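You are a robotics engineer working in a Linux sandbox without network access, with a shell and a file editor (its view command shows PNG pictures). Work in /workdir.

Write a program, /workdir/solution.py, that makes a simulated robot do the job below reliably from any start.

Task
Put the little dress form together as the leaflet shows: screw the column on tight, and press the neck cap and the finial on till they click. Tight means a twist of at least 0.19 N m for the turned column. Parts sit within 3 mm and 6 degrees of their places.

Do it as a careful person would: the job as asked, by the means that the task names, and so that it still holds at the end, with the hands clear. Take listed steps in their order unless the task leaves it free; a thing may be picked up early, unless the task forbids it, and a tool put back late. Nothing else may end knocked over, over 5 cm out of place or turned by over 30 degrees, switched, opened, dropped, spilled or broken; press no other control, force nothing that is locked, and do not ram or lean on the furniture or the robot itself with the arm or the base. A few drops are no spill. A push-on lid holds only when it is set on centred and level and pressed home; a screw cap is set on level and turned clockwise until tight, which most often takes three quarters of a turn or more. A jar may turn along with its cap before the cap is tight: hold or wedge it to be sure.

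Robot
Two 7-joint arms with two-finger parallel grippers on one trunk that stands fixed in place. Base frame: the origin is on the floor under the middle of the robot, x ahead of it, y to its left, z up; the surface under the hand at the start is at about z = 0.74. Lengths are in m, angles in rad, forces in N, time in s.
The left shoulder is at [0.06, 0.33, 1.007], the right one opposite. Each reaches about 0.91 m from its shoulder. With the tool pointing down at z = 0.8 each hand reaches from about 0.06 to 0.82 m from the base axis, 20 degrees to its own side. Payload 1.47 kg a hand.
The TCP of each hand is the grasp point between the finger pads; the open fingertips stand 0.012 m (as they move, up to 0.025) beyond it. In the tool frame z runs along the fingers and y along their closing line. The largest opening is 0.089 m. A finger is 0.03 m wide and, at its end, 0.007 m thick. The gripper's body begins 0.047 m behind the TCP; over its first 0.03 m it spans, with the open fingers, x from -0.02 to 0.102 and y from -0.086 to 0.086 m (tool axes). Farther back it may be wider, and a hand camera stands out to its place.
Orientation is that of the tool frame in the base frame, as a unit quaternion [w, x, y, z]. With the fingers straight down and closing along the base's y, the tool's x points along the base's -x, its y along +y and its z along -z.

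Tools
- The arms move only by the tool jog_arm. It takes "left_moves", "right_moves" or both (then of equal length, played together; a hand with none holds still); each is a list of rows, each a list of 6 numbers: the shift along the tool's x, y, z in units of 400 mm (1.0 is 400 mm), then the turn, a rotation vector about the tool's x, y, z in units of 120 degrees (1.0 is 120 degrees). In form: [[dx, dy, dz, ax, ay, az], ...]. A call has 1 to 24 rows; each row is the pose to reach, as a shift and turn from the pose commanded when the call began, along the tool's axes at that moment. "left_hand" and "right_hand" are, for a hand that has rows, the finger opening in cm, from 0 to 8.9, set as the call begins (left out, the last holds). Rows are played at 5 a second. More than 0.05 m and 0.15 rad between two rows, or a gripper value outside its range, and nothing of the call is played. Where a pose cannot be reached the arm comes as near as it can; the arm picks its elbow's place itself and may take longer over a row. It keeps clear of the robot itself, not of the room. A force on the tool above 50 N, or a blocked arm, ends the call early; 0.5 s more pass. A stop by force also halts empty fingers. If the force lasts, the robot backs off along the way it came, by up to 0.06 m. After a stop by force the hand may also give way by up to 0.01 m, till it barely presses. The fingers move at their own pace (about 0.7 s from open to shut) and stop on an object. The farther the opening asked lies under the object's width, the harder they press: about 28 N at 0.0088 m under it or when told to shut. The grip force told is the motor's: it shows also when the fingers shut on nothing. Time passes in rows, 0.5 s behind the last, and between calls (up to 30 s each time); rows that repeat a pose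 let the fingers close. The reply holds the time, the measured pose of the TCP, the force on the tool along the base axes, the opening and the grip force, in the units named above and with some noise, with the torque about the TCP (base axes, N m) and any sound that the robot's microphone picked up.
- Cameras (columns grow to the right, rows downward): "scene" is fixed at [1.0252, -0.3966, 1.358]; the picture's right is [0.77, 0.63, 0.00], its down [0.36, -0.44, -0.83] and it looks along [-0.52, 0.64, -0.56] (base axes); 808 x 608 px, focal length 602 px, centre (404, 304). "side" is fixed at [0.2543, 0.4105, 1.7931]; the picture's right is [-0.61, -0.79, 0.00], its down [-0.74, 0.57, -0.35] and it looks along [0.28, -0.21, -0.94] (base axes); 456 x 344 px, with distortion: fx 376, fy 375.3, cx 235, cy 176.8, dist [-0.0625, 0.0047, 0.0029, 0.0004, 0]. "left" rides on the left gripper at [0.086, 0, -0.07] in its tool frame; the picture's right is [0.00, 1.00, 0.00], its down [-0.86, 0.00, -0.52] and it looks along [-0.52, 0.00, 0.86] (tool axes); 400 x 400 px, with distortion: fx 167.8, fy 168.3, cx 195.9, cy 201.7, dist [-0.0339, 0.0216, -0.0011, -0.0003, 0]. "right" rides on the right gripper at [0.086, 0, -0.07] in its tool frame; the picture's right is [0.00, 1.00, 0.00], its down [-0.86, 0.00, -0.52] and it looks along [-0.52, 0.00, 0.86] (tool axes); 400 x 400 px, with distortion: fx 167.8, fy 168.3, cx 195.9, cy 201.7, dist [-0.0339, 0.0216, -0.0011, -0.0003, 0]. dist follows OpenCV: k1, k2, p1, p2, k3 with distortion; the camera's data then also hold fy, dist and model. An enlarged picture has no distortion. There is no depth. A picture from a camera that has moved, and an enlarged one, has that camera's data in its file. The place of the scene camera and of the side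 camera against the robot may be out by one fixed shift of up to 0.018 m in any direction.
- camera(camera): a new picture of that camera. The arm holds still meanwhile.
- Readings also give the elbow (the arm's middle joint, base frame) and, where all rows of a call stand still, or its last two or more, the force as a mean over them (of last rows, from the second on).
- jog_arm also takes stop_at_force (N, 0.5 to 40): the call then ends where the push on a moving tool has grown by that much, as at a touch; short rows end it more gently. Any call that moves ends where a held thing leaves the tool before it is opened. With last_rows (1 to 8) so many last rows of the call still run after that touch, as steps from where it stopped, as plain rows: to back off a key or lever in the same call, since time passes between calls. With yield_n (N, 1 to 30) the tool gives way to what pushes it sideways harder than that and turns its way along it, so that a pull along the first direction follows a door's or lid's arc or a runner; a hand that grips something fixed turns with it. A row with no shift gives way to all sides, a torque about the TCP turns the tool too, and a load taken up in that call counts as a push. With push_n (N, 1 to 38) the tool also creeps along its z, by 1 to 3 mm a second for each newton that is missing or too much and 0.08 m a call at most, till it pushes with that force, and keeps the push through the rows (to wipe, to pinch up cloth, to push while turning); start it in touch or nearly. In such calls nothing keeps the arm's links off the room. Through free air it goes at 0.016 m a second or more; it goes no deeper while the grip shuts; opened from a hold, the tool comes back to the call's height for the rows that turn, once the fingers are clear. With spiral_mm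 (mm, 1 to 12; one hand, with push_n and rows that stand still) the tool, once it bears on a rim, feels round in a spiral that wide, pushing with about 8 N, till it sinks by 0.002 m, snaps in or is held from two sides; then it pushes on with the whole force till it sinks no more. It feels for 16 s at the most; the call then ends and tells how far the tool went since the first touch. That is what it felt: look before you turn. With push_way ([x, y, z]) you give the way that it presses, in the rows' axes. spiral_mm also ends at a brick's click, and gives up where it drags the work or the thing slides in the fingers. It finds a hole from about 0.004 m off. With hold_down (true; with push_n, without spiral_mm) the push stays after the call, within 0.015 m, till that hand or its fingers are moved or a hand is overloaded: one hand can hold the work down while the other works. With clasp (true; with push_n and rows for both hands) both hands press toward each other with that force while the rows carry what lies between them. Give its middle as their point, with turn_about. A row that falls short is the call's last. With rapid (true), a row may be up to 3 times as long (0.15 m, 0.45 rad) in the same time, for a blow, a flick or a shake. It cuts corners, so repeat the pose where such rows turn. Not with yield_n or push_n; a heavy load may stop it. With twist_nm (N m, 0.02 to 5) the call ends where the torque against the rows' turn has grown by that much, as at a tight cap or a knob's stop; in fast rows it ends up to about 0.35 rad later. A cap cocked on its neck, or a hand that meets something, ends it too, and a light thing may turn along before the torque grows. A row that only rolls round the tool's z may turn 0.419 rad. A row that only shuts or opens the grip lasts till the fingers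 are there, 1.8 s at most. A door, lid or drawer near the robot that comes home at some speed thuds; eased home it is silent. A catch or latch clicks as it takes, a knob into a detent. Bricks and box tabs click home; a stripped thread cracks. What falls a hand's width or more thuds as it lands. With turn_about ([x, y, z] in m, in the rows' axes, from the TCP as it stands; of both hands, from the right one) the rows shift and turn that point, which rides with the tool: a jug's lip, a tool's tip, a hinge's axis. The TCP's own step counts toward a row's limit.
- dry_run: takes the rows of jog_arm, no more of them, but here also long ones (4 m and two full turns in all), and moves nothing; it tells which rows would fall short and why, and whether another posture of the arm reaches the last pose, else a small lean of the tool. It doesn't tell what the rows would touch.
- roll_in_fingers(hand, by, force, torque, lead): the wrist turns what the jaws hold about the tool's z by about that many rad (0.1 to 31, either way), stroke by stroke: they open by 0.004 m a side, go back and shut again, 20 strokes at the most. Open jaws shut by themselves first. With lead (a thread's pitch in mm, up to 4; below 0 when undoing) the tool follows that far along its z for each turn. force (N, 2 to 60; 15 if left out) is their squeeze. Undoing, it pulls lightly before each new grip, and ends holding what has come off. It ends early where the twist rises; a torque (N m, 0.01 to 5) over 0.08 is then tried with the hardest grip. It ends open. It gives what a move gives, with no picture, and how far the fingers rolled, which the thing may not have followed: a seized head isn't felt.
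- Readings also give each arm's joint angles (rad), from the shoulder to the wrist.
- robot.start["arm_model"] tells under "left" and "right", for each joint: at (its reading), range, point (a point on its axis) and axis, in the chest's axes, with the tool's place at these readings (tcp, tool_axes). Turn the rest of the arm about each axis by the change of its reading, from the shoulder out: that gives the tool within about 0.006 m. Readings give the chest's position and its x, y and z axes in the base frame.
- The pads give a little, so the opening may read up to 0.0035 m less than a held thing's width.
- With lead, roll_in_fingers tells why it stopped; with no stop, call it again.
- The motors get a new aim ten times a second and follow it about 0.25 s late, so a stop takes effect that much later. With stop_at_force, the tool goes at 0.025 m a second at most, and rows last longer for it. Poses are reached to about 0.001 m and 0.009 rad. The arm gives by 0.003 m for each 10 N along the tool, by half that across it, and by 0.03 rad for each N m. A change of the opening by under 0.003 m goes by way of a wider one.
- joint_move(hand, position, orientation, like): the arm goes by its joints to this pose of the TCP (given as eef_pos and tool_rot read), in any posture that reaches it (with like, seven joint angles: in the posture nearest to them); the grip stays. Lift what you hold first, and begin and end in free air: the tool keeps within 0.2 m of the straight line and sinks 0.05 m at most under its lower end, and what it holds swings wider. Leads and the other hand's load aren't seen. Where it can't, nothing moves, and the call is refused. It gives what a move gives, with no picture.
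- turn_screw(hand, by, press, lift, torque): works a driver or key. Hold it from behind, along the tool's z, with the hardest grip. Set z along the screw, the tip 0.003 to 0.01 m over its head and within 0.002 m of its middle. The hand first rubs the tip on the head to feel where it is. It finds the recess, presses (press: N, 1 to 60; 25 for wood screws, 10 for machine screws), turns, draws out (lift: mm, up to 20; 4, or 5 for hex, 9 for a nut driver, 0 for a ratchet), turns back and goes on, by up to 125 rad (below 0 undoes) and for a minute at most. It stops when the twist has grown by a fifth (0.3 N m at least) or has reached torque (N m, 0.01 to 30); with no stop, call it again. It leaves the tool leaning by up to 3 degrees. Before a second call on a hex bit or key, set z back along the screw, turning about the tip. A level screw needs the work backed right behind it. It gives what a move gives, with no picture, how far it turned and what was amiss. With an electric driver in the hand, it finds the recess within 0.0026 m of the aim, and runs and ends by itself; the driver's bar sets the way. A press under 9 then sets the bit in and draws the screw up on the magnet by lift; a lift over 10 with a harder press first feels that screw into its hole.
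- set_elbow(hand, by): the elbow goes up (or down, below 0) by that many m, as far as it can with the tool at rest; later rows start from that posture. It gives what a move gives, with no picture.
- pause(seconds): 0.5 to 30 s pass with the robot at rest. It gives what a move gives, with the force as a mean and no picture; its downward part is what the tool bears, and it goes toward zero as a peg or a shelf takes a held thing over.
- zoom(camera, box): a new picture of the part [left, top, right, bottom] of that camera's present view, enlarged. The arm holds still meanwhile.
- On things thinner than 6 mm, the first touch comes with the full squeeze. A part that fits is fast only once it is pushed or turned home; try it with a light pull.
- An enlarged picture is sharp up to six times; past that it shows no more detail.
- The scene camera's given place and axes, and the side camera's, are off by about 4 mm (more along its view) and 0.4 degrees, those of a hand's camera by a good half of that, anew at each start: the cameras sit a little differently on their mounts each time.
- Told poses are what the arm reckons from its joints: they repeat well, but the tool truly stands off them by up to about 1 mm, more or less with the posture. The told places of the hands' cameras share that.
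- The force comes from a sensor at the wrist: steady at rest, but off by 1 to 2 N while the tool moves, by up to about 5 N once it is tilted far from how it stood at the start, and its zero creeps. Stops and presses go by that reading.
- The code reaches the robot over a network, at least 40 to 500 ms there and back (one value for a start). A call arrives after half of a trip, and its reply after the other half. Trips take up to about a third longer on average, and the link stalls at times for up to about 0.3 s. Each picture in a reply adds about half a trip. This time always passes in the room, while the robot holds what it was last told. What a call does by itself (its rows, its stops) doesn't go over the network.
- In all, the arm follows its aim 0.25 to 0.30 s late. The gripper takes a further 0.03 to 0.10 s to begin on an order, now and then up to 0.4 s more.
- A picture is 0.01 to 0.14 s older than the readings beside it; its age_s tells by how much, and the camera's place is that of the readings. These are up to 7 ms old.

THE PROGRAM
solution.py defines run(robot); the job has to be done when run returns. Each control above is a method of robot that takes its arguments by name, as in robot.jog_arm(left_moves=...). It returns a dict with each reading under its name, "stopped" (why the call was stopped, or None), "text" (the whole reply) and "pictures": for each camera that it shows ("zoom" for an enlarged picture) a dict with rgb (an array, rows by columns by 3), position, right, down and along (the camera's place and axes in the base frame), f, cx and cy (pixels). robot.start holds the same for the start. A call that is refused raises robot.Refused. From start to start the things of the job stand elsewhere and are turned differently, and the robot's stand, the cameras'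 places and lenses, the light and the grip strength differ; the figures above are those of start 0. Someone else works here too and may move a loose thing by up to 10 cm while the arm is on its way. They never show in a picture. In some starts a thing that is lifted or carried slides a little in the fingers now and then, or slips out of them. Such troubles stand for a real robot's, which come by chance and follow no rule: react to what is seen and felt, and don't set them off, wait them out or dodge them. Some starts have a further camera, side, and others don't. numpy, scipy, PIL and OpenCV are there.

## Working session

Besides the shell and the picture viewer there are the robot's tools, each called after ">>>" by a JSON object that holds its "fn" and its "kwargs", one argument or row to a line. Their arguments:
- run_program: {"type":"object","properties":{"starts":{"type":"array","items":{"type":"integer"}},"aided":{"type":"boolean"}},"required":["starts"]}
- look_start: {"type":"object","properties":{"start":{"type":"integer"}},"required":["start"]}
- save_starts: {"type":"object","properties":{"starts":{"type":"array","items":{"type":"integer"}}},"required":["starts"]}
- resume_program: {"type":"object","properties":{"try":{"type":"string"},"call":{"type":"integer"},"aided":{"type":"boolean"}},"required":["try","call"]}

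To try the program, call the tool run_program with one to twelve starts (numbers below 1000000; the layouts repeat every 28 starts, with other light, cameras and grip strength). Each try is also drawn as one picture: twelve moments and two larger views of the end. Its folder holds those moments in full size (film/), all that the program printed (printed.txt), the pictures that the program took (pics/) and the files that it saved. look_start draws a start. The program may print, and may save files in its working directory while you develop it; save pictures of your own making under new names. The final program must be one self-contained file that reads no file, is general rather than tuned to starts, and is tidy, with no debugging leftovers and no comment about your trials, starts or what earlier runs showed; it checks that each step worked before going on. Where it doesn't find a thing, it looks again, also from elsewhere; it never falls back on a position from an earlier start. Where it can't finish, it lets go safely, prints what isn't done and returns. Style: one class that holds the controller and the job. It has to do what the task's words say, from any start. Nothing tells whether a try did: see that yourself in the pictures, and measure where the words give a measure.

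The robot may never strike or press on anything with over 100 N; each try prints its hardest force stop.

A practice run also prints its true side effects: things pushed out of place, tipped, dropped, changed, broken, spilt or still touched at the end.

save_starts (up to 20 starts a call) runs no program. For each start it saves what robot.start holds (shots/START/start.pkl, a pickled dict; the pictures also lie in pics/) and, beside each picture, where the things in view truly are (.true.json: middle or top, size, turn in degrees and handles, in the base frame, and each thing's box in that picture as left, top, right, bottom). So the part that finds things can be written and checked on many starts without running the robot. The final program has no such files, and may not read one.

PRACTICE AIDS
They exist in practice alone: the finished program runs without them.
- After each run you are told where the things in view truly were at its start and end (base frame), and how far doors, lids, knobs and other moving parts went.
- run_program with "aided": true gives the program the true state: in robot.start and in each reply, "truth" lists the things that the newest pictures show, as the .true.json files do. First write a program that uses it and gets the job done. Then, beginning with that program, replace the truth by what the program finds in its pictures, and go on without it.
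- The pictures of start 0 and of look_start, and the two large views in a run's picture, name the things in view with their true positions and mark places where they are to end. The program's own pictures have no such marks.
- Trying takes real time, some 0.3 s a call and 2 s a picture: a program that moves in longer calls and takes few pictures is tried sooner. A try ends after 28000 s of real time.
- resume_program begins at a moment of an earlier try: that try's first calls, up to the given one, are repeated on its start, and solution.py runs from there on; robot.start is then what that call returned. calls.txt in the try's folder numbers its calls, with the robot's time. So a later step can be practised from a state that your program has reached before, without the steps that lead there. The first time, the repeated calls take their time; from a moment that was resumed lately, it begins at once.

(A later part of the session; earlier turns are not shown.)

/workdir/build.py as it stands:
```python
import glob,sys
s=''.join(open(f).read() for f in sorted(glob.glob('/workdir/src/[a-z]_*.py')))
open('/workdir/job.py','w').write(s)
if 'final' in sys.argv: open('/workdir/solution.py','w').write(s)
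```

```bash
cd /workdir && wc -l src/*.py dev.py plan0.py build.py && cat src/a_shapes.py
```

```text
   317 src/a_shapes.py
   446 src/b_vision.py
   149 src/c_moving.py
   239 src/d_planning.py
   308 src/e_seeing.py
   390 src/f_job.py
   105 dev.py
    48 plan0.py
     4 build.py
  2006 total
"""Put the table dress form together as its leaflet shows.

Every thing is modelled as a union of convex pieces. The hand cameras find the
parts by fitting those models to outlines in their pictures, and the same models
keep the hands clear of what stands about. Each part is picked up, measured in
the fingers, brought over its place and lowered by feel.
"""
from collections import Counter
from contextlib import contextmanager, suppress
from functools import lru_cache
from itertools import product
from types import SimpleNamespace as Record

import cv2
import numpy as np
from scipy.spatial import ConvexHull
from scipy.spatial.transform import Rotation

MM = 0.001
DEG = np.pi / 180
TABLE = 0.74
BOARD = 8 * MM
X, Y, Z = np.eye(3)


# ---------------------------------------------------------------- poses

def frame(place=(0, 0, 0), axes=np.eye(3)):
    pose = np.eye(4)
    pose[:3, :3], pose[:3, 3] = axes, place
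    return pose


def turn(vector):
    return Rotation.from_rotvec(vector).as_matrix()


def turn_of(axes):
    return Rotation.from_matrix(axes[:3, :3]).as_rotvec()


def apply(pose, points):
    return np.asarray(points) @ pose[:3, :3].T + pose[:3, 3]


def inverse(poses):
    return np.linalg.inv(poses)


def shifted(pose, by):
    return frame(by) @ pose


def turned(pose, vector, pivot):
    rotation = turn(vector)
    return frame(pivot - rotation @ pivot, rotation) @ pose


def spun(pose, angle):
    """A pose, turned about its own z."""
    return pose @ frame(axes=turn(Z * angle))


def length(vectors):
    return np.sqrt(np.einsum('...k,...k', vectors, vectors))


def unit(vectors):
    return vectors / np.maximum(length(vectors), 1e-12)[..., None]


def wrap(angle):
    return (angle + np.pi) % (2 * np.pi) - np.pi


def heading(vectors):
    return np.arctan2(vectors[..., 1], vectors[..., 0])


def ramp(value, start, end):
    return np.clip((value - start) / (end - start), 0, 1)


def swing(start, goal):
    """The shortest rotation vector that takes one direction to another."""
    axis = np.cross(start, goal)
    return unit(axis) * np.arctan2(length(axis), start @ goal)


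# ---------------------------------------------------------------- shapes (tables in mm)

def piece(stuff, points):
    points = np.reshape(points, (-1, 3)) * MM
    hull = ConvexHull(points)
    return Record(stuff=stuff, points=points[hull.vertices], planes=np.unique(hull.equations.round(7), axis=0))


def block(stuff, xs, ys, zs):
    return piece(stuff, list(product(xs, ys, zs)))


def ring(radius, z, depth=None, ahead=0, at=(0, 0)):
    """A section: a circle or, with a depth of its own, a full oval."""
    angle = np.arange(40) * np.pi / 20
    points = np.c_[np.cos(angle), np.sin(angle)]
    power = 2.4 if depth and radius > 1.2 * depth else 2
    points /= (abs(points) ** power).sum(1, keepdims=True) ** (1 / power)
    return np.c_[points * (radius, depth or radius) + at + (0, ahead), np.full(40, z)]


def lathe(stuff, *profile, at=(0, 0)):
    return piece(stuff, [ring(*section, at=at) for section in profile])


def rim(*section, sunk=0.4, kind='rim', at=(0, 0)):
    """A line round the axis that shows in pictures; it may lie a little sunk under the surface."""
    points = ring(*section, at=at) * MM
    return Record(points=points, along=unit(np.roll(points, -1, 0) - np.roll(points, 1, 0)), sunk=sunk * MM, kind=kind)


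def creases(xs, z):
    """Lines across a foot, at the edges of its notch."""
    return [Record(points=np.linspace((x, -8, z), (x, 8, z), 21) * MM, along=np.tile(Y, (21, 1)), sunk=0.5 * MM, kind='rim')
            for x in xs]


def hole(bore, mouth, face, inward):
    depth = mouth - bore
    return [rim(mouth, face), rim(bore, face + inward * depth, sunk=1.5 * depth)]


def slab(*outline):
    """A piece of a foot: its side outline, 18 mm wide, with eased edges."""
    outline = np.array(outline, float)
    eased = outline + 0.5 * np.sign(outline.mean(0) - outline) * [0, 1]
    return piece('wood', [(x, side * y, z) for points, y in ((outline, 8.5), (eased, 9))
                          for x, z in points for side in (-1, 1)])


def foot(bridge):
    arm = [(9.4, 3), (9.4, 23), (30, 23), (56, 17.7), (70, 13.3), (75, 8.3), (75, 3)]
    toe = [(55, 4), (59, 0), (75, 0), (75, 4)]
    return [slab(*np.multiply(outline, (side, 1))) for side in (-1, 1) for outline in (arm, toe)] + \
           [slab(*product((-11, 11), bridge))]


def thing(name, pieces, rims=(), **facts):
    points = np.vstack([p.points for p in pieces])
    low, high = points.min(0), points.max(0)
    centre = (low + high) / 2
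    return Record(name=name, pieces=pieces, rims=rims, points=points, low=low, high=high, centre=centre,
                  radius=length(points - centre).max(), stuff=pieces[0].stuff, pose=None,
                  planes=np.vstack([p.planes for p in pieces]),
                  firsts=np.cumsum([0] + [len(p.planes) for p in pieces[:-1]]), **facts)


def posed(item, pose):
    return Record(**{**vars(item), 'pose': pose})


def outside(item, points):
    """How far points, given in a thing's own frame, lie outside it."""
    return np.maximum.reduceat(points @ item.planes[:, :3].T + item.planes[:, 3], item.firsts, axis=1).min(1)


def skinned(item, pieces=None):
    """Give a thing a cloud of points on its surface."""
    spacing, cloud = max(3.5 * MM, item.radius / 22), []
    for solid in pieces or item.pieces:
        spans = [np.linspace(a, b, int((b - a) / spacing) + 2) for a, b in zip(solid.points.min(0), solid.points.max(0))]
        grid = np.stack(np.meshgrid(*spans), -1).reshape(-1, 3)
        depths = grid @ solid.planes[:, :3].T + solid.planes[:, 3]
        near = abs(depths.max(1)) < 0.6 * spacing
        normals = solid.planes[depths[near].argmax(1), :3]
        points = grid[near] - normals * depths[near].max(1, keepdims=True)
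        cloud.append(points[outside(item, points + normals * MM) > 0])
    cloud = np.vstack(cloud)
    item.cloud = cloud[np.unique((cloud / spacing * 1.3).round(), axis=0, return_index=True)[1]]
    return item


# Sections of the torso: half width, height, half depth, and how far each is set ahead.
TORSO = [(38.2, 0, 27, -1.3), (38.6, 14, 27.6, -1.7), (37, 22, 26.5, -1.4), (34.1, 31, 24.2, -0.8),
         (28.1, 43, 20.5, 0.4), (26.5, 53, 19.3, 0.4), (27.2, 61, 19, 0), (29.7, 71, 20.8, 0.6),
         (32.4, 81, 23.5, 1.9), (33.9, 90, 26.3, 3.7), (35.1, 99, 25.3, 1.9), (37.5, 111, 21.8, -0.3),
         (38.7, 123, 17.1, -0.8), (37.5, 126, 15.5, -0.7), (30.1, 130, 13.9, -0.9), (12.4, 137, 11.8, -0.4),
         (11.6, 141), (11.45, 149.6)]


def grip(low, high, out=0):
    """Where the pads may take a part: a line along its axis, or set out from it."""
    return np.linspace((out, 0, low), (out, 0, high), 15) * MM


def part(name, pieces, rims, width, grips, rests, seat, mouth, guide, ways=None, either_end=False, joint=None):
    """Rests are the angles about its x at which it can lie. Its bottom meets the stand at the height
    mouth and ends at seat; guide is the earlier part that it goes onto or into. Ways are the turns
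    against the studded foot in which it may end, where that matters."""
    return skinned(thing(name, pieces, rims, width=width * MM, grips=grips, rests=np.array(rests) * DEG, seat=seat * MM,
                         mouth=mouth * MM, guide=guide, ways=ways and np.array(ways) * DEG, either_end=either_end,
                         joint=joint, holds={}))


def make_parts():
    """The parts in the leaflet's order, each in a frame with its origin under its axis."""
    foot_grips = [grip(6, top, side * out) for out, top in ((30, 22), (46, 19), (64, 15)) for side in (-1, 1)]
    column = [lathe('wood', (12.9, 0), (13.5, 0.6), (13.5, 7.5), (11.5, 10)), lathe('wood', (11.5, 9.5), (11.5, 12)),
              lathe('wood', (11.5, 11.5), (13.2, 16), (13.2, 42), (11.5, 46)),
              lathe('wood', (11.5, 46), (12.95, 48), (12.95, 51.4), (12.4, 52))]
    torso = [lathe('linen', a, b) for a, b in zip(TORSO, TORSO[1:])] + [lathe('wood', (11.45, 149.6), (11.45, 150))]
    cap = [lathe('wood', (13.3, 9.9), (13.9, 10.5), (13.9, 18.7), (11.5, 21)), lathe('wood', (4, 0), (4.9, 1), (4.9, 10.5))]
    finial = [lathe('brass', (4.9, 12), (8.7, 15.9), (8.7, 24.8), (2.9, 30.1), (1, 30.5)),
              lathe('brass', (6.9, 8), (6.9, 10), (4.8, 12.1)), lathe('brass', (2.3, 0), (2.9, 0.7), (2.9, 8.5))]
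    return [
        part('studded foot', foot((3, 12.7)) + [lathe('steel', (2.9, 12.7), (2.9, 40.7), (2.1, 41.5))],
             creases((-9.4, 9.4), 23) + [rim(2.5, 41.2)],
             18, foot_grips, (0, 90), seat=0, mouth=0, guide=None, ways=(0, 180)),
        part('cross foot', foot((13, 23)), [rim(3.7, 23), rim(3.7, 13)] + creases((-9.4, 9.4), 3),
             18, foot_grips, (0, 90, 180), seat=0, mouth=28.5, guide=0, ways=(90, -90)),
        part('brass rosette', [lathe('brass', (15.4, 0), (15.9, 0.5), (15.9, 8.5), (15.4, 9))],
             [rim(15.85, 8.8), rim(15.85, 0.2)] + hole(3.55, 4.75, 9, -1) + hole(3.55, 4.75, 0, 1),
             32, [grip(0.5, 8.5)], (0, 25, 90), seat=23, mouth=41.5, guide=0, either_end=True),
        part('turned column', column, [rim(12.9, 51.8), rim(13.2, 0.2), rim(3.3, 0)] + hole(5.2, 6.5, 52, -1),
             26.5, [grip(20, 42)], (0, 90, 180), seat=32, mouth=41.5, guide=0, joint='thread'),
        part('steel pole', [lathe('steel', (4.1, 0), (4.95, 0.85), (4.95, 91.15), (4.1, 92))], [rim(4.1, 92), rim(4.1, 0)],
             10, [grip(62, 90), grip(42, 70)], (0, 90), seat=60, mouth=84, guide=3, either_end=True),
        part('brass sleeve', [lathe('brass', (8.4, 0), (8.9, 0.5), (8.9, 21.5), (8.4, 22))],
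             [rim(8.85, 21.8), rim(8.85, 0.2)] + hole(5.4, 6.5, 22, -1) + hole(5.4, 6.5, 0, 1),
             18, [grip(2, 21.5)], (0, 90), seat=84, mouth=152, guide=4, either_end=True),
        part('linen torso', torso, hole(5.25, 6.2, 150, -1) + [rim(*TORSO[k], sunk=1.5, kind='band') for k in (1, 5, 9)],
             23.2, [grip(139, 150)], (0, 89, -91), seat=106, mouth=152, guide=4, ways=(0, 180)),
        part('neck cap', cap, hole(3.2, 4.15, 21, -1),
             28, [grip(10.5, 18.7)], (0, 46, 90, 180), seat=246, mouth=256, guide=6, joint='snap'),
        part('brass finial', finial, [rim(2.9, 30.1)],
             17.8, [grip(16, 25)], (0, 90, 105), seat=259, mouth=267, guide=7, joint='snap'),
    ]


def make_cross(studded, crossing):
    """The two feet, put together."""
    across = [piece('wood', solid.points[:, (1, 0, 2)] / MM) for solid in crossing.pieces]
    return thing('feet', studded.pieces + across)


HOLDER = (-66, 62)


def make_board(name, wide, deep, tubes):
    """A board with tubes on it: place, radius, bore and height of each."""
    posts = [lathe('white', (radius, 8), (radius, top), at=at) for at, radius, _, top in tubes]
    board = thing(name, [block('white', (-wide, wide), (-deep, deep), (0, 8))] + posts,
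                  [rim(bore, top, at=at) for at, _, bore, top in tubes if bore])
    return skinned(board, posts)


def make_boards():
    return [make_board('stand parts board', 100, 100, [(HOLDER, 11, 5.5, 30), ((-4, 56), 2.5, 0, 22)]),
            make_board('torso board', 90, 70, [((52, 30), 11, 5.4, 20), ((52, -36), 8, 3.4, 20)])]


def make_leaflet():
    side = [(-96, 0), (-96, 5), (55, 265), (60, 263), (96, 0)]
    return skinned(thing('leaflet', [piece('white', [(x, y, z) for x in (-210, 210) for y, z in side])]))


# Pad, plate and rib of a finger: half width, corner radius, inner and outer face, set back from the tip.
FINGER = [(14.8, 3.1, 0, 2.2, 1.1), (16, 3.6, 2, 6.9, 0), (8.1, 8, 6.7, 13.9, 7)]


def finger_reach(width):
    """How far the fingertips stand beyond the TCP at this opening."""
    return 0.055 * np.cos(np.arcsin((width / 2 - 0.00894) / 0.055)) - 0.03004


@lru_cache(None)
def make_fingers(width):
    gap, tip = width / 2 / MM + 0.05, finger_reach(width) / MM
    angle = np.linspace(0, np.pi / 2, 5)
    pieces = []
    for side, (half, corner, inner, outer, back) in product((-1, 1), FINGER):
        end = np.c_[half - corner + corner * np.cos(angle), tip - back - corner + corner * np.sin(angle)]
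        pieces.append(piece('black', [(hand * x, side * (gap + y), z) for x, z in [*end, (half, tip - 42)]
                                      for hand in (-1, 1) for y in (inner, outer)]))
    return thing('fingers', pieces)


@lru_cache(None)
def make_hand(width):
    """The gripper with its camera and wrist, in the tool frame, drawn a little large."""
    gap, tip = width / 2 / MM, finger_reach(width) / MM
    ends = [(16, tip - 3), (13.5, tip), (16, tip - 42)]
    links = [(0, tip - 38), (17, tip - 28), (51, tip - 60), (51, tip - 80), (0, tip - 80)]
    pieces, edges = [], []
    for side in (-1, 1):
        pieces += [piece('black', [(s * x, side * (gap + y), z) for x, z in ends for s in (-1, 1) for y in (0, 7)]),
                   block('black', (-8, 8), (side * gap, side * (gap + 14)), (tip - 42, tip - 7)),
                   piece('black', [(x, side * (gap + y), z) for y, z in links for x in (-15, 15)])]
        edges += [(x, side * (gap + y), tip) for x in np.linspace(-9, 9, 5) for y in (0, 7)]
    lens = [(71, -76), (92, -63), (108, -86), (87, -100)]
    pieces += [piece('white', [*product((-22, 28), (-52, 52), [-47]), *product((-38, 38), (-52, 52), (-100, -150))]),
               block('black', (-58, -30), (-22, 22), (-119, -78)),
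               piece('black', [(x, y, z) for x, z in lens for y in (-14, 14)]),
               piece('black', [(x, y, z) for x, z in [(75, -78), (90, -98), (35, -130), (30, -105)] for y in (-14, 14)]),
               piece('white', [ring(50, z)[::5] for z in (-150, -290)])]
    hand = thing('hand', pieces)
    hand.points = np.vstack([hand.points, np.array(edges) * MM])
    return hand


def make_whirl():
    """The space that the gripper, without its camera, takes as it rolls round the column."""
    return thing('hand', [lathe('white', (52, -290), (70, -150), (72, -36), (36, 25))])


def make_forearm(wrist, elbow):
    ball = unit(np.array([way for way in product((-1.0, 0, 1), repeat=3) if any(way)])) * 60
    return posed(thing('forearm', [piece('white', [ball + wrist / MM, ball + elbow / MM])]), frame())
```

```bash
cd /workdir && cat src/b_vision.py
```

```text
# ---------------------------------------------------------------- pictures

# Where each material lies in log (red / green, blue / green), reckoned from the mat's own tint.
TINTS = {
    'mat': [((0, 0), (0.03, 0))],
    'white': [((0.16, 0.13), (0.25, 0.05))],
    'linen': [((0.24, -0.04), (0.33, -0.1))],
    'wood': [((0.39, -0.03), (0.7, -0.4)), ((0.34, -0.16), (0.52, -0.24))],
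    'brass': [((0.06, -0.28), (0.25, -1.3)), ((0.17, -0.26), (0.35, -1.3)), ((0.27, -0.28), (0.55, -1.1))],
}

# Parts that may be taken for one another, by the ends of their names.
KINDS = (('torso',), ('foot',), ('column', 'cap'), ('rosette', 'sleeve', 'finial'))

# Sets of places from which the left hand looks over the table: x, y, z, yaw, tilt. The right hand's are their mirror.
SURVEYS = ([(0.52, 0.26, 1.08, 0, 0.17), (0.36, 0.16, 1.06, 0.25, 0.65)],
           [(0.5, 0.08, 1.09, 0, 0.3), (0.55, 0.36, 1.06, -0.5, 0.5), (0.64, 0.2, 1.04, 0, 0.35)])


def tint_of(rgb):
    level = np.log(cv2.GaussianBlur(rgb, (0, 0), 0.8) + 8)
    return level[..., (0, 2)] - level[..., 1:2]


def mat_tint(rgb):
    """The commonest greenish tint of a picture."""
    tint = tint_of(rgb.astype(np.float32)).reshape(-1, 2)
    tint = tint[tint[:, 0] < min(-0.05, np.percentile(tint[:, 0], 10) + 0.08)]
    return np.median(tint, axis=0)


def stitch(tiles):
    """One picture from enlargements that were taken from the same place."""
    f = tiles[0]['f']
    corners = [(np.array([[0, 0], t['rgb'].shape[1::-1]]) - (t['cx'], t['cy'])) * f / t['f'] for t in tiles]
    low, high = np.min(corners, axis=(0, 1)) + 2, np.max(corners, axis=(0, 1)) - 2
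    size = tuple((high - low).astype(int))
    rgb = np.zeros((size[1], size[0], 3), np.uint8)
    for tile, (corner, _) in zip(tiles, corners):
        cv2.warpAffine(tile['rgb'], np.c_[np.eye(2) * f / tile['f'], corner - low], size, rgb,
                       borderMode=cv2.BORDER_TRANSPARENT)
    return dict(tiles[0], rgb=rgb, cx=-low[0], cy=-low[1])


def make_view(picture, mat):
    rgb = picture['rgb'].astype(np.float32)
    tint = tint_of(rgb) - mat
    gaps = {}
    for stuff, stretches in TINTS.items():
        gaps[stuff] = np.inf
        for start, end in np.float32(stretches):
            share = np.clip((tint - start) @ (end - start) / length(end - start) ** 2, 0, 1)
            gaps[stuff] = np.minimum(gaps[stuff], ((tint - start - share[..., None] * (end - start)) ** 2).sum(-1))
    nearest = np.min(list(gaps.values()), axis=0)
    odds = {stuff: np.exp((nearest - gap) / 0.003) for stuff, gap in gaps.items()}
    total = sum(odds.values())
    like = {stuff: odd / total for stuff, odd in odds.items()}
    smooth = cv2.GaussianBlur(rgb, (0, 0), 0.8)
    grey = smooth.mean(-1)
    light = np.percentile(grey[::4, ::4], 85)
    glare = np.clip((smooth.min(-1) - 195) / 35, 0, 1)
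    like['black'] = like['white'] * np.clip(4 - 7 * grey / light, 0, 1)
    like['white'] = np.maximum(like['white'] - like['black'], glare * (1 - like['mat']))
    for stuff, least in (('linen', 0.55), ('brass', 0)):
        like[stuff] = np.maximum(like[stuff], glare * np.clip(3 * cv2.blur(like[stuff], (21, 21)), least, 0.8))
    tones = np.dstack([grey, 2 * (smooth[..., 0] - smooth[..., 1]), smooth[..., 0] + smooth[..., 1] - 2 * smooth[..., 2]])
    return Record(rgb=picture['rgb'], eye=np.array(picture['position']), f=picture['f'],
                  axes=np.c_[picture['right'], picture['down'], picture['along']],
                  middle=np.array([picture['cx'], picture['cy']]), size=np.array(grey.shape[::-1]),
                  like=like, tones=tones / light, hand=[])


def project(view, points):
    local = (points - view.eye) @ view.axes
    return local[..., :2] / np.maximum(local[..., 2:], 1e-3) * view.f + view.middle


def in_picture(view, pixels, margin=2):
    return ((pixels > margin) & (pixels < view.size - 1 - margin)).all(-1)


def share_in(view, item):
    return in_picture(view, project(view, apply(item.pose, item.points))).mean()


def on_level(view, pixels, height):
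    """Where the rays of these pixels meet a level plane."""
    pixels = np.asarray(pixels, float)
    rays = np.concatenate([(pixels - view.middle) / view.f, np.ones_like(pixels[..., :1])], -1) @ view.axes.T
    return view.eye + rays * (height - view.eye[2]) / np.minimum(rays[..., 2:], -1e-3)


def sample(image, pixels):
    return cv2.remap(image, pixels.astype(np.float32), None, cv2.INTER_LINEAR, borderMode=cv2.BORDER_REPLICATE)


def silhouette(polygons, corner, size, scale=1.0):
    mask = np.zeros(tuple(size[::-1]), np.uint8)
    for polygon in polygons:
        fixed = np.clip(np.round((polygon - corner) * scale * 16), -1e6, 1e6).astype(np.int32)
        cv2.fillConvexPoly(mask, cv2.convexHull(fixed), 1, shift=4)
    return mask


def covered(view, things):
    polygons = [project(view, apply(t.pose, p.points)) for t in things for p in t.pieces]
    return silhouette(polygons, 0, view.size)


def hidden(eye, points, things):
    """Which of the points one of the things hides from the eye."""
    blocked = np.zeros(len(points), bool)
    for item in things:
        back = inverse(item.pose)
        start, rays = apply(back, eye), (points - eye) @ item.pose[:3, :3]
        near = np.flatnonzero(length(np.cross(unit(rays), item.centre - start)) < item.radius)
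        for solid in item.pieces if len(near) else ():
            rate = rays[near] @ solid.planes[:, :3].T + 1e-12
            meet = -(solid.planes[:, :3] @ start + solid.planes[:, 3]) / rate
            enter = np.where(rate < 0, meet, 0).max(1)
            blocked[near] |= enter < np.where(rate > 0, meet, 1).min(1)
    return blocked


def edges_of(item, view, others):
    """Points on the outline and rims of a thing that a view should show."""
    corners = [apply(item.pose, p.points) for p in item.pieces]
    pixels = [project(view, c) for c in corners]
    spacing = max(0.6 * MM, item.radius / 40)
    stuffs = [p.stuff for p in item.pieces]
    low = np.maximum(np.vstack(pixels).min(0) - 4, 0)
    size = (np.minimum(np.vstack(pixels).max(0) + 4, view.size) - low).astype(int)
    if size.min() < 4:
        return None
    masks = {stuff: silhouette([p for p, s in zip(pixels, stuffs) if s == stuff], low, size) for stuff in set(stuffs)}
    found = []
    for points, flat, stuff in zip(corners, pixels, stuffs):
        loop = points[cv2.convexHull(flat.astype(np.float32), returnPoints=False)[:, 0]]
        sides = np.roll(loop, -1, 0) - loop
        spans = length(np.cross(sides, unit(loop - view.eye)))
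        ends = np.cumsum(spans)
        at = np.arange(spacing / 2, ends[-1], spacing)
        side = np.searchsorted(ends, at)
        spots = loop[side] + sides[side] * (1 - (ends[side] - at) / spans[side])[:, None]
        out = unit(np.cross(sides[side], spots - view.eye))
        beside = spots + out * (1.8 * length(spots - view.eye) / view.f)[:, None]
        free = sample(masks[stuff], (project(view, beside) - low)[None])[0] == 0
        found.append((spots[free], out[free], stuff, 2 * MM))
    for edge in item.rims:
        every = max(1, round(spacing / length(edge.points[1] - edge.points[0])))
        spots = apply(item.pose, edge.points[::every])
        found.append((spots, unit(np.cross(edge.along[::every] @ item.pose[:3, :3].T, spots - view.eye)), edge.kind, edge.sunk))
    spots, out = (np.vstack([f[k] for f in found]) for k in (0, 1))
    stuff, sunk = (np.concatenate([np.full(len(f[0]), f[k]) for f in found]) for k in (2, 3))
    keep = np.flatnonzero(in_picture(view, project(view, spots)))
    probes = spots - unit(spots - view.eye) * sunk[:, None] + out * (0.3 * MM * np.isin(stuff, stuffs))[:, None]
    own = keep[stuff[keep] != item.stuff]
    keep = np.setdiff1d(keep, own[hidden(view.eye, probes[own], [item])])
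    whole = len(keep)
    screens = [other for other in (*others, *view.hand) if other.name != item.name]
    keep = keep[~hidden(view.eye, probes[keep] + out[keep] * 0.5 * MM, screens)]
    if len(keep) < 8:
        return None
    return Record(spots=spots[keep], out=out[keep], stuff=stuff[keep], spacing=spacing, share=len(keep) / whole)


def find_edges(view, edges, reach):
    """Across each expected edge: where the picture has edges, and how well they suit."""
    pixel = np.median(length(edges.spots - view.eye)) / view.f
    count = int(reach / pixel) + 5
    offsets = np.arange(-count, count + 1) * pixel
    centre = project(view, edges.spots)
    across = project(view, edges.spots + edges.out * pixel) - centre
    lines = centre[:, None] + across[:, None] * np.arange(-count, count + 1)[:, None]
    aside = unit(across[:, None, ::-1] * [1, -1]) * 1.5
    profile = sum(sample(view.tones, lines + k * aside) for k in (-1, 0, 1)) / 3
    slope = length(np.gradient(profile, axis=1))
    bands = edges.stuff == 'band'
    red = profile[bands, :, 1] - 0.7 * profile[bands, :, 2]
    half = int(0.7 * MM / pixel) + 2
    slope[bands] = 0.5 * np.maximum(red - (np.roll(red, half, 1) + np.roll(red, -half, 1)) / 2, 0)
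    before, after = np.roll(slope, 1, 1), np.roll(slope, -1, 1)
    place = offsets + pixel * np.clip((after - before) / (4 * slope - 2 * before - 2 * after + 1e-9), -0.5, 0.5)
    worth = (slope > before) & (slope >= after) & in_picture(view, lines)
    worth = worth * slope ** 2 / (slope ** 2 + 0.03 ** 2)
    worth[:, :4] = worth[:, -4:] = 0
    for stuff in set(edges.stuff):
        rows = edges.stuff == stuff
        if stuff in view.like:
            like = cv2.blur(sample(view.like[stuff], lines[rows]), (3, 1))
            inside, beyond = np.roll(like, 3, 1), np.roll(like, -3, 1)
            worth[rows] *= 0.1 + inside * (0.9 - 0.6 * beyond)
    return place, worth, pixel


def leeway(shift, twist, axes=np.eye(3)):
    """How firmly a pose is known, from its spreads along and about the given axes."""
    both = np.kron(np.eye(2), axes[:3, :3])
    spreads = np.r_[np.broadcast_to(shift, 3) * MM, np.broadcast_to(twist, 3) * DEG]
    return both @ np.diag(spreads ** -2.0) @ both.T


def fit(item, pose, views, firmness, others=(), reach=4 * MM, slack=0.25 * MM, pivot=None):
    """Move a model from a first guess till its edges lie on those in the views."""
    pivot = item.centre if pivot is None else pivot
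    moved = np.zeros(6)
    for span in (reach, max(reach / 2.5, 2 * slack), 2 * slack):
        centre, rows = apply(pose, pivot), []
        for view in views:
            edges = edges_of(posed(item, pose), view, others)
            if edges:
                place, worth, pixel = find_edges(view, edges, 1.5 * span)
                lever = np.c_[edges.out, np.cross(edges.spots - centre, edges.out)]
                rows.append((lever, place, worth, np.hypot(slack, 0.6 * pixel), edges))
        if not rows:
            return Record(pose=pose, score=0.0, merit=0.0, seen=0.0)
        step = np.zeros(6)
        for width in span * np.array([0.7, 0.6, 0.5, 0.4, 0.3]):
            matrix, pull, support = firmness.copy(), -firmness @ moved, []
            for lever, place, worth, noise, edges in rows:
                weights = worth * np.exp(-0.5 * ((place - (lever @ step)[:, None]) / max(width, 1.5 * noise)) ** 2)
                best = np.arange(len(place)), weights.argmax(1)
                support.append(weights[best])
                weighed = lever.T * weights[best] * min(1, edges.spacing / (8 * MM)) / noise ** 2
                matrix, pull = matrix + weighed @ lever, pull + weighed @ place[best]
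            step = np.linalg.solve(matrix, pull)
        pose, moved = shifted(turned(pose, step[3:], centre), step[:3]), moved + step
        support, outline = np.concatenate(support), np.concatenate([row[4].stuff == item.stuff for row in rows])
        result = Record(pose=pose, score=support.mean(), merit=support.sum() / (0.4 + 0.6 * outline).sum(),
                        seen=max(row[4].share for row in rows))
    return result


def match(item, poses, view, others, radius):
    """Slide each pose, on its level, to where its silhouette best covers the thing's material."""
    centre = apply(poses[0], item.centre)
    pixel = length(centre - view.eye) / view.f
    scale = min(1.0, pixel / max(0.7 * MM, item.radius / 40))
    half = (1.25 * (radius + item.radius) + 6 * MM) / pixel
    corner, size = project(view, centre) - half, np.full(2, int(2 * half * scale))
    window = np.c_[np.eye(2), -corner] * scale
    clear = cv2.warpAffine(1 - covered(view, [*others, *view.hand]), window, tuple(size)).astype(np.float32)
    like = cv2.warpAffine(view.like[item.stuff], window, tuple(size)) * clear
    reach, found = max(1, int(radius / pixel * scale)), []
    for pose in poses:
        mask = silhouette([project(view, apply(pose, p.points)) for p in item.pieces], corner, size, scale)
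        mask = mask[reach:-reach, reach:-reach].astype(np.float32)
        border = cv2.dilate(mask, np.ones((9, 9))) - mask
        x, y = cv2.minMaxLoc(cv2.matchTemplate(like - 0.4 * clear, mask - 0.2 * border, cv2.TM_CCORR))[3]
        under = np.s_[y:y + len(mask), x:x + len(mask)]
        whole = (mask * (0.2 + 0.8 * clear[under]) + border * like[under]).sum() + 1
        middle = apply(pose, item.centre)
        there = on_level(view, project(view, middle) + (np.array([x, y]) - reach) / scale, middle[2])
        found.append(Record(pose=shifted(pose, there - middle), overlap=(mask * like[under]).sum() / whole))
    return sorted(found, key=lambda f: -f.overlap)


def blobs(view, stuff, others, table):
    """Patches of one material on the table that the known things do not explain: middle and area of each."""
    known = cv2.dilate(covered(view, [*others, *view.hand]), np.ones((7, 7)))
    spots = on_level(view, np.dstack(np.meshgrid(*map(np.arange, view.size))), TABLE)[..., :2]
    within = ((spots > table[0]) & (spots < table[1])).all(-1)
    mask = np.uint8((cv2.blur(view.like[stuff], (3, 3)) > 0.45) & (known == 0) & within)
    _, _, facts, middles = cv2.connectedComponentsWithStats(cv2.morphologyEx(mask, cv2.MORPH_CLOSE, np.ones((5, 5))))
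    return [(middle, fact[cv2.CC_STAT_AREA]) for middle, fact in zip(middles[1:], facts[1:])]


# The table's top as a grid of cells, for a map of where the mat shows.
CELL = 4 * MM
CELLS = np.dstack([*np.mgrid[0.2:1.2:CELL, -0.9:0.9:CELL], np.full((250, 450), TABLE)])


def mat_map(views):
    shown = np.zeros(CELLS.shape[:2], np.float32)
    for view in views:
        pixels = project(view, CELLS)
        usable = in_picture(view, pixels) & (pixels[..., 1] < view.middle[1] + 0.3 * view.f)
        shown = np.maximum(shown, sample(view.like['mat'], pixels) * usable)
    return shown


def extent_of(views):
    """The lowest and highest x and y at which the mat shows."""
    shown = cv2.morphologyEx(np.uint8(mat_map(views) > 0.6), cv2.MORPH_OPEN, np.ones((9, 9)))
    return np.percentile(CELLS[shown > 0][:, :2], (0.2, 99.8), axis=0)


def find_patch(mat, low, high, yaws, open_behind=False):
    """The pose at which a rectangle best covers a gap in the mat's map, with mat round it."""
    count = int((length(np.maximum(abs(low), abs(high))) + 0.02) / CELL)
    grid = np.dstack(np.mgrid[-count:count + 1, -count:count + 1]) * CELL
    best = Record(score=-1)
    for yaw in yaws:
        local = grid @ turn(Z * yaw)[:2, :2]
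        out = np.maximum(low - local, local - high).max(-1)
        inner, border = out < 0, (out > 0) & (out < 0.016) & ~(open_behind & (local[..., 1] > high[1]))
        _, score, _, at = cv2.minMaxLoc(cv2.matchTemplate(mat, np.float32(border / border.sum() - inner / inner.sum()),
                                                          cv2.TM_CCORR))
        if score > best.score:
            best = Record(score=score, pose=frame(CELLS[at[1] + count, at[0] + count], turn(Z * yaw)))
    return best


def apart(item, first, second):
    """The angle between two attitudes of a part, leaving aside turns that do not show."""
    if item.ways is None:
        along = first[:3, 2] @ second[:3, 2]
        return np.arccos(np.clip(abs(along) if item.either_end else along, -1, 1))
    twins = (np.eye(3), np.diag([-1, -1, 1]))[:1 if item.stuff == 'linen' else 2]
    return min(length(turn_of(first[:3, :3] @ twin @ second[:3, :3].T)) for twin in twins)


def lean_of(pose):
    return np.arccos(np.clip(pose[2, 2], -1, 1))


def middle_of(item):
    return apply(item.pose, item.centre)


def cell_of(points):
    return tuple(np.moveaxis(np.clip(np.round((points - CELLS[0, 0])[..., :2] / CELL), 0, np.subtract(CELLS.shape[:2], 1)), -1, 0)
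                 .astype(int))


# ---------------------------------------------------------------- arms

SIDES = {'left': 1, 'right': -1}
REACH = 0.632        # from shoulder to wrist
LIFT = 25 * MM       # how far a part is lifted before it is carried
HOVER = 12 * MM      # how far over its mouth a part is lined up
STANDOFF = 40 * MM   # how far back the hand waits before it goes round a part
SLACK = 14 * MM      # how much wider than a part the fingers open
AMPLE = 30 * MM      # room beyond which more is of no use
TIGHT = 0.25         # the twist at which the column is left, in N m


def aimed(place, yaw, lean=(0, 0)):
    """A tool pose: fingers down and camera toward yaw, then leant about a level axis."""
    return frame(place, turn((*lean[:2], 0)) @ turn(Z * yaw) @ np.diag([1, -1, -1]))


def yaw_of(tools):
    x, z = tools[..., :3, 0], tools[..., :3, 2]
    return heading(x + z * x[..., 2:] / np.maximum(1 - z[..., 2:], 1e-6))


def backed(tool, by):
    return shifted(tool, -by * tool[:3, 2])


def wrist_of(tools, shoulder):
    place, z = tools[..., :3, 3], tools[..., :3, 2]
    out = (place - shoulder) * (1, 1, 0)
    return place - 0.247 * z - 0.076 * unit(out - z * (out * z).sum(-1, keepdims=True))


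def elbow_of(wrist, shoulder):
    """Where the elbow is when it stands as high as it can."""
    span, line = length(wrist - shoulder)[..., None], unit(wrist - shoulder)
    along = np.clip((span ** 2 + 0.298 ** 2 - 0.351 ** 2) / (2 * span), -0.298, 0.298)
    return shoulder + along * line + np.sqrt(0.298 ** 2 - along ** 2) * unit(Z - line * line[..., 2:])


def off_line(points, start, end):
    share = np.clip((points - start) @ (end - start) / length(end - start) ** 2, 0, 1)
    return length(points - start - share[..., None] * (end - start))


def strain(tools, shoulder, leave=0):
    """How awkward tool poses are for the arm; without end beyond its limits, which a leave of 1 draws wider."""
    tilt = np.arccos(np.clip(-tools[..., 2, 2], -1, 1))
    roll = abs(wrap(yaw_of(tools) - heading(tools[..., :3, 3] - shoulder)))
    stretch = length(wrist_of(tools, shoulder) - shoulder)
    camera_low = np.maximum(-tools[..., 2, 0], 0)
    cost = 0.6 * tilt + 1.2 * tilt ** 2 + 2 * camera_low ** 2 + 0.06 * roll ** 2 + ramp(stretch, REACH - 0.03, REACH) * 0.4
    within = (stretch < REACH + 6 * MM * leave) & (stretch > 0.2) & (tilt < (61 + 7 * leave) * DEG)
    return np.where(within & (roll < 2.7 - 0.5 * tilt + 0.15 * leave), cost, np.inf)


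def between(start, goal, step):
    """Tool poses from one stance to another; a stance is place, lean and yaw."""
    change = goal - start
    count = int(max(length(change[:3]) / step, (length(change[3:5]) + abs(change[5])) / 0.135)) + 1
    return [aimed(stance[:3], stance[5], stance[3:5]) for stance in np.linspace(start, goal, count + 1)[1:]]


def crowding(room, leave=0):
    """What it costs to work with so little room."""
    return np.where(room < (3 - 4 * leave) * MM, np.inf, np.maximum(1.5 - room / (10 * MM), 0) ** 2)


def distance_to(model, poses, points):
    """How near a model comes to the points in any of these poses."""
    least = AMPLE
    for back in inverse(np.array(poses)):
        local = apply(back, points)
        local = local[((local > model.low - least) & (local < model.high + least)).all(1)]
        least = outside(model, local).min(initial=least)
        if least <= 0:
            break
    return least


def cloud_of(things):
    return np.vstack([np.empty((0, 3)), *(apply(item.pose, item.cloud) for item in things)])


def holds_on(item, pitch):
    """Tool poses in a part's frame, closing along its y at this pitch, and what each costs for its small grip."""
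    if pitch not in item.holds:
        axes, tip, tools, costs = turn(Y * pitch) @ np.diag([-1, 1, -1]), finger_reach(item.width), [], []
        for line, aside, depth in product(item.grips, (0, -5, 5, -10, 10), (-4, -1, 1, 2.5, 4, 6, 8, 11, 15, 20)):
            middle = line.mean(0)
            tool = frame(middle - axes @ (aside * MM, 0, tip - depth * MM), axes)
            x, _, z = ((line - tool[:3, 3]) @ axes).T
            inside = np.minimum(14.8 * MM - abs(x), tip - 1.1 * MM - z)
            pad = ramp(inside, 0, 1.5 * MM).mean() * length(line[-1] - line[0])
            if pad > 3 * MM and distance_to(make_hand(item.width + 5 * MM), [tool], item.cloud) > 1.2 * MM:
                lever = abs(middle[0]) / 0.1 + 0.3 * (middle[0] * axes[0, 0] > 0)
                tools.append(tool)
                costs.append(8 * MM / pad + abs(aside) / 25 + abs(depth) / 80 + lever)
        item.holds[pitch] = np.reshape(tools, (-1, 4, 4)), np.array(costs)
    return item.holds[pitch]


def grasps_on(item, cants):
    """All grasps from above: tool pose, hold, cost, and a number for the tool's attitude.

    Cant is a tilt across the pads that the part gives way to.
    """
    poses = [item.pose, item.pose @ turned(frame(), X * np.pi, item.centre)][:1 + item.either_end]
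    spins = (0, np.pi) if 'foot' in item.name else heading(item.pose[2]) + np.arange(24) * 15 * DEG
    found = [(np.empty((0, 4, 4)), np.empty((0, 4, 4)), [], [])]
    for pose, spin in product(poses, spins):
        base, own = spun(pose, spin), spun(frame(), 0 if item.ways is None else spin)
        for pitch, cant in product(np.arange(-180, 180, 7.5) * DEG, cants):
            if base[2, :3] @ (np.sin(pitch) * np.cos(cant), -np.sin(cant), np.cos(pitch) * np.cos(cant)) > 0.48:
                holds, costs = holds_on(item, pitch)
                axis = base[:3, :3] @ (np.cos(pitch), 0, -np.sin(pitch))
                tools = turned(base, axis * cant, apply(pose, item.grips[0].mean(0) * Z)) @ holds
                costs = costs + 3 * abs(cant) + 2 * tools[:, 2, 1] ** 2
                found.append((tools, inverse(own @ holds), costs, np.full(len(costs), len(found))))
    return map(np.concatenate, zip(*found))
```

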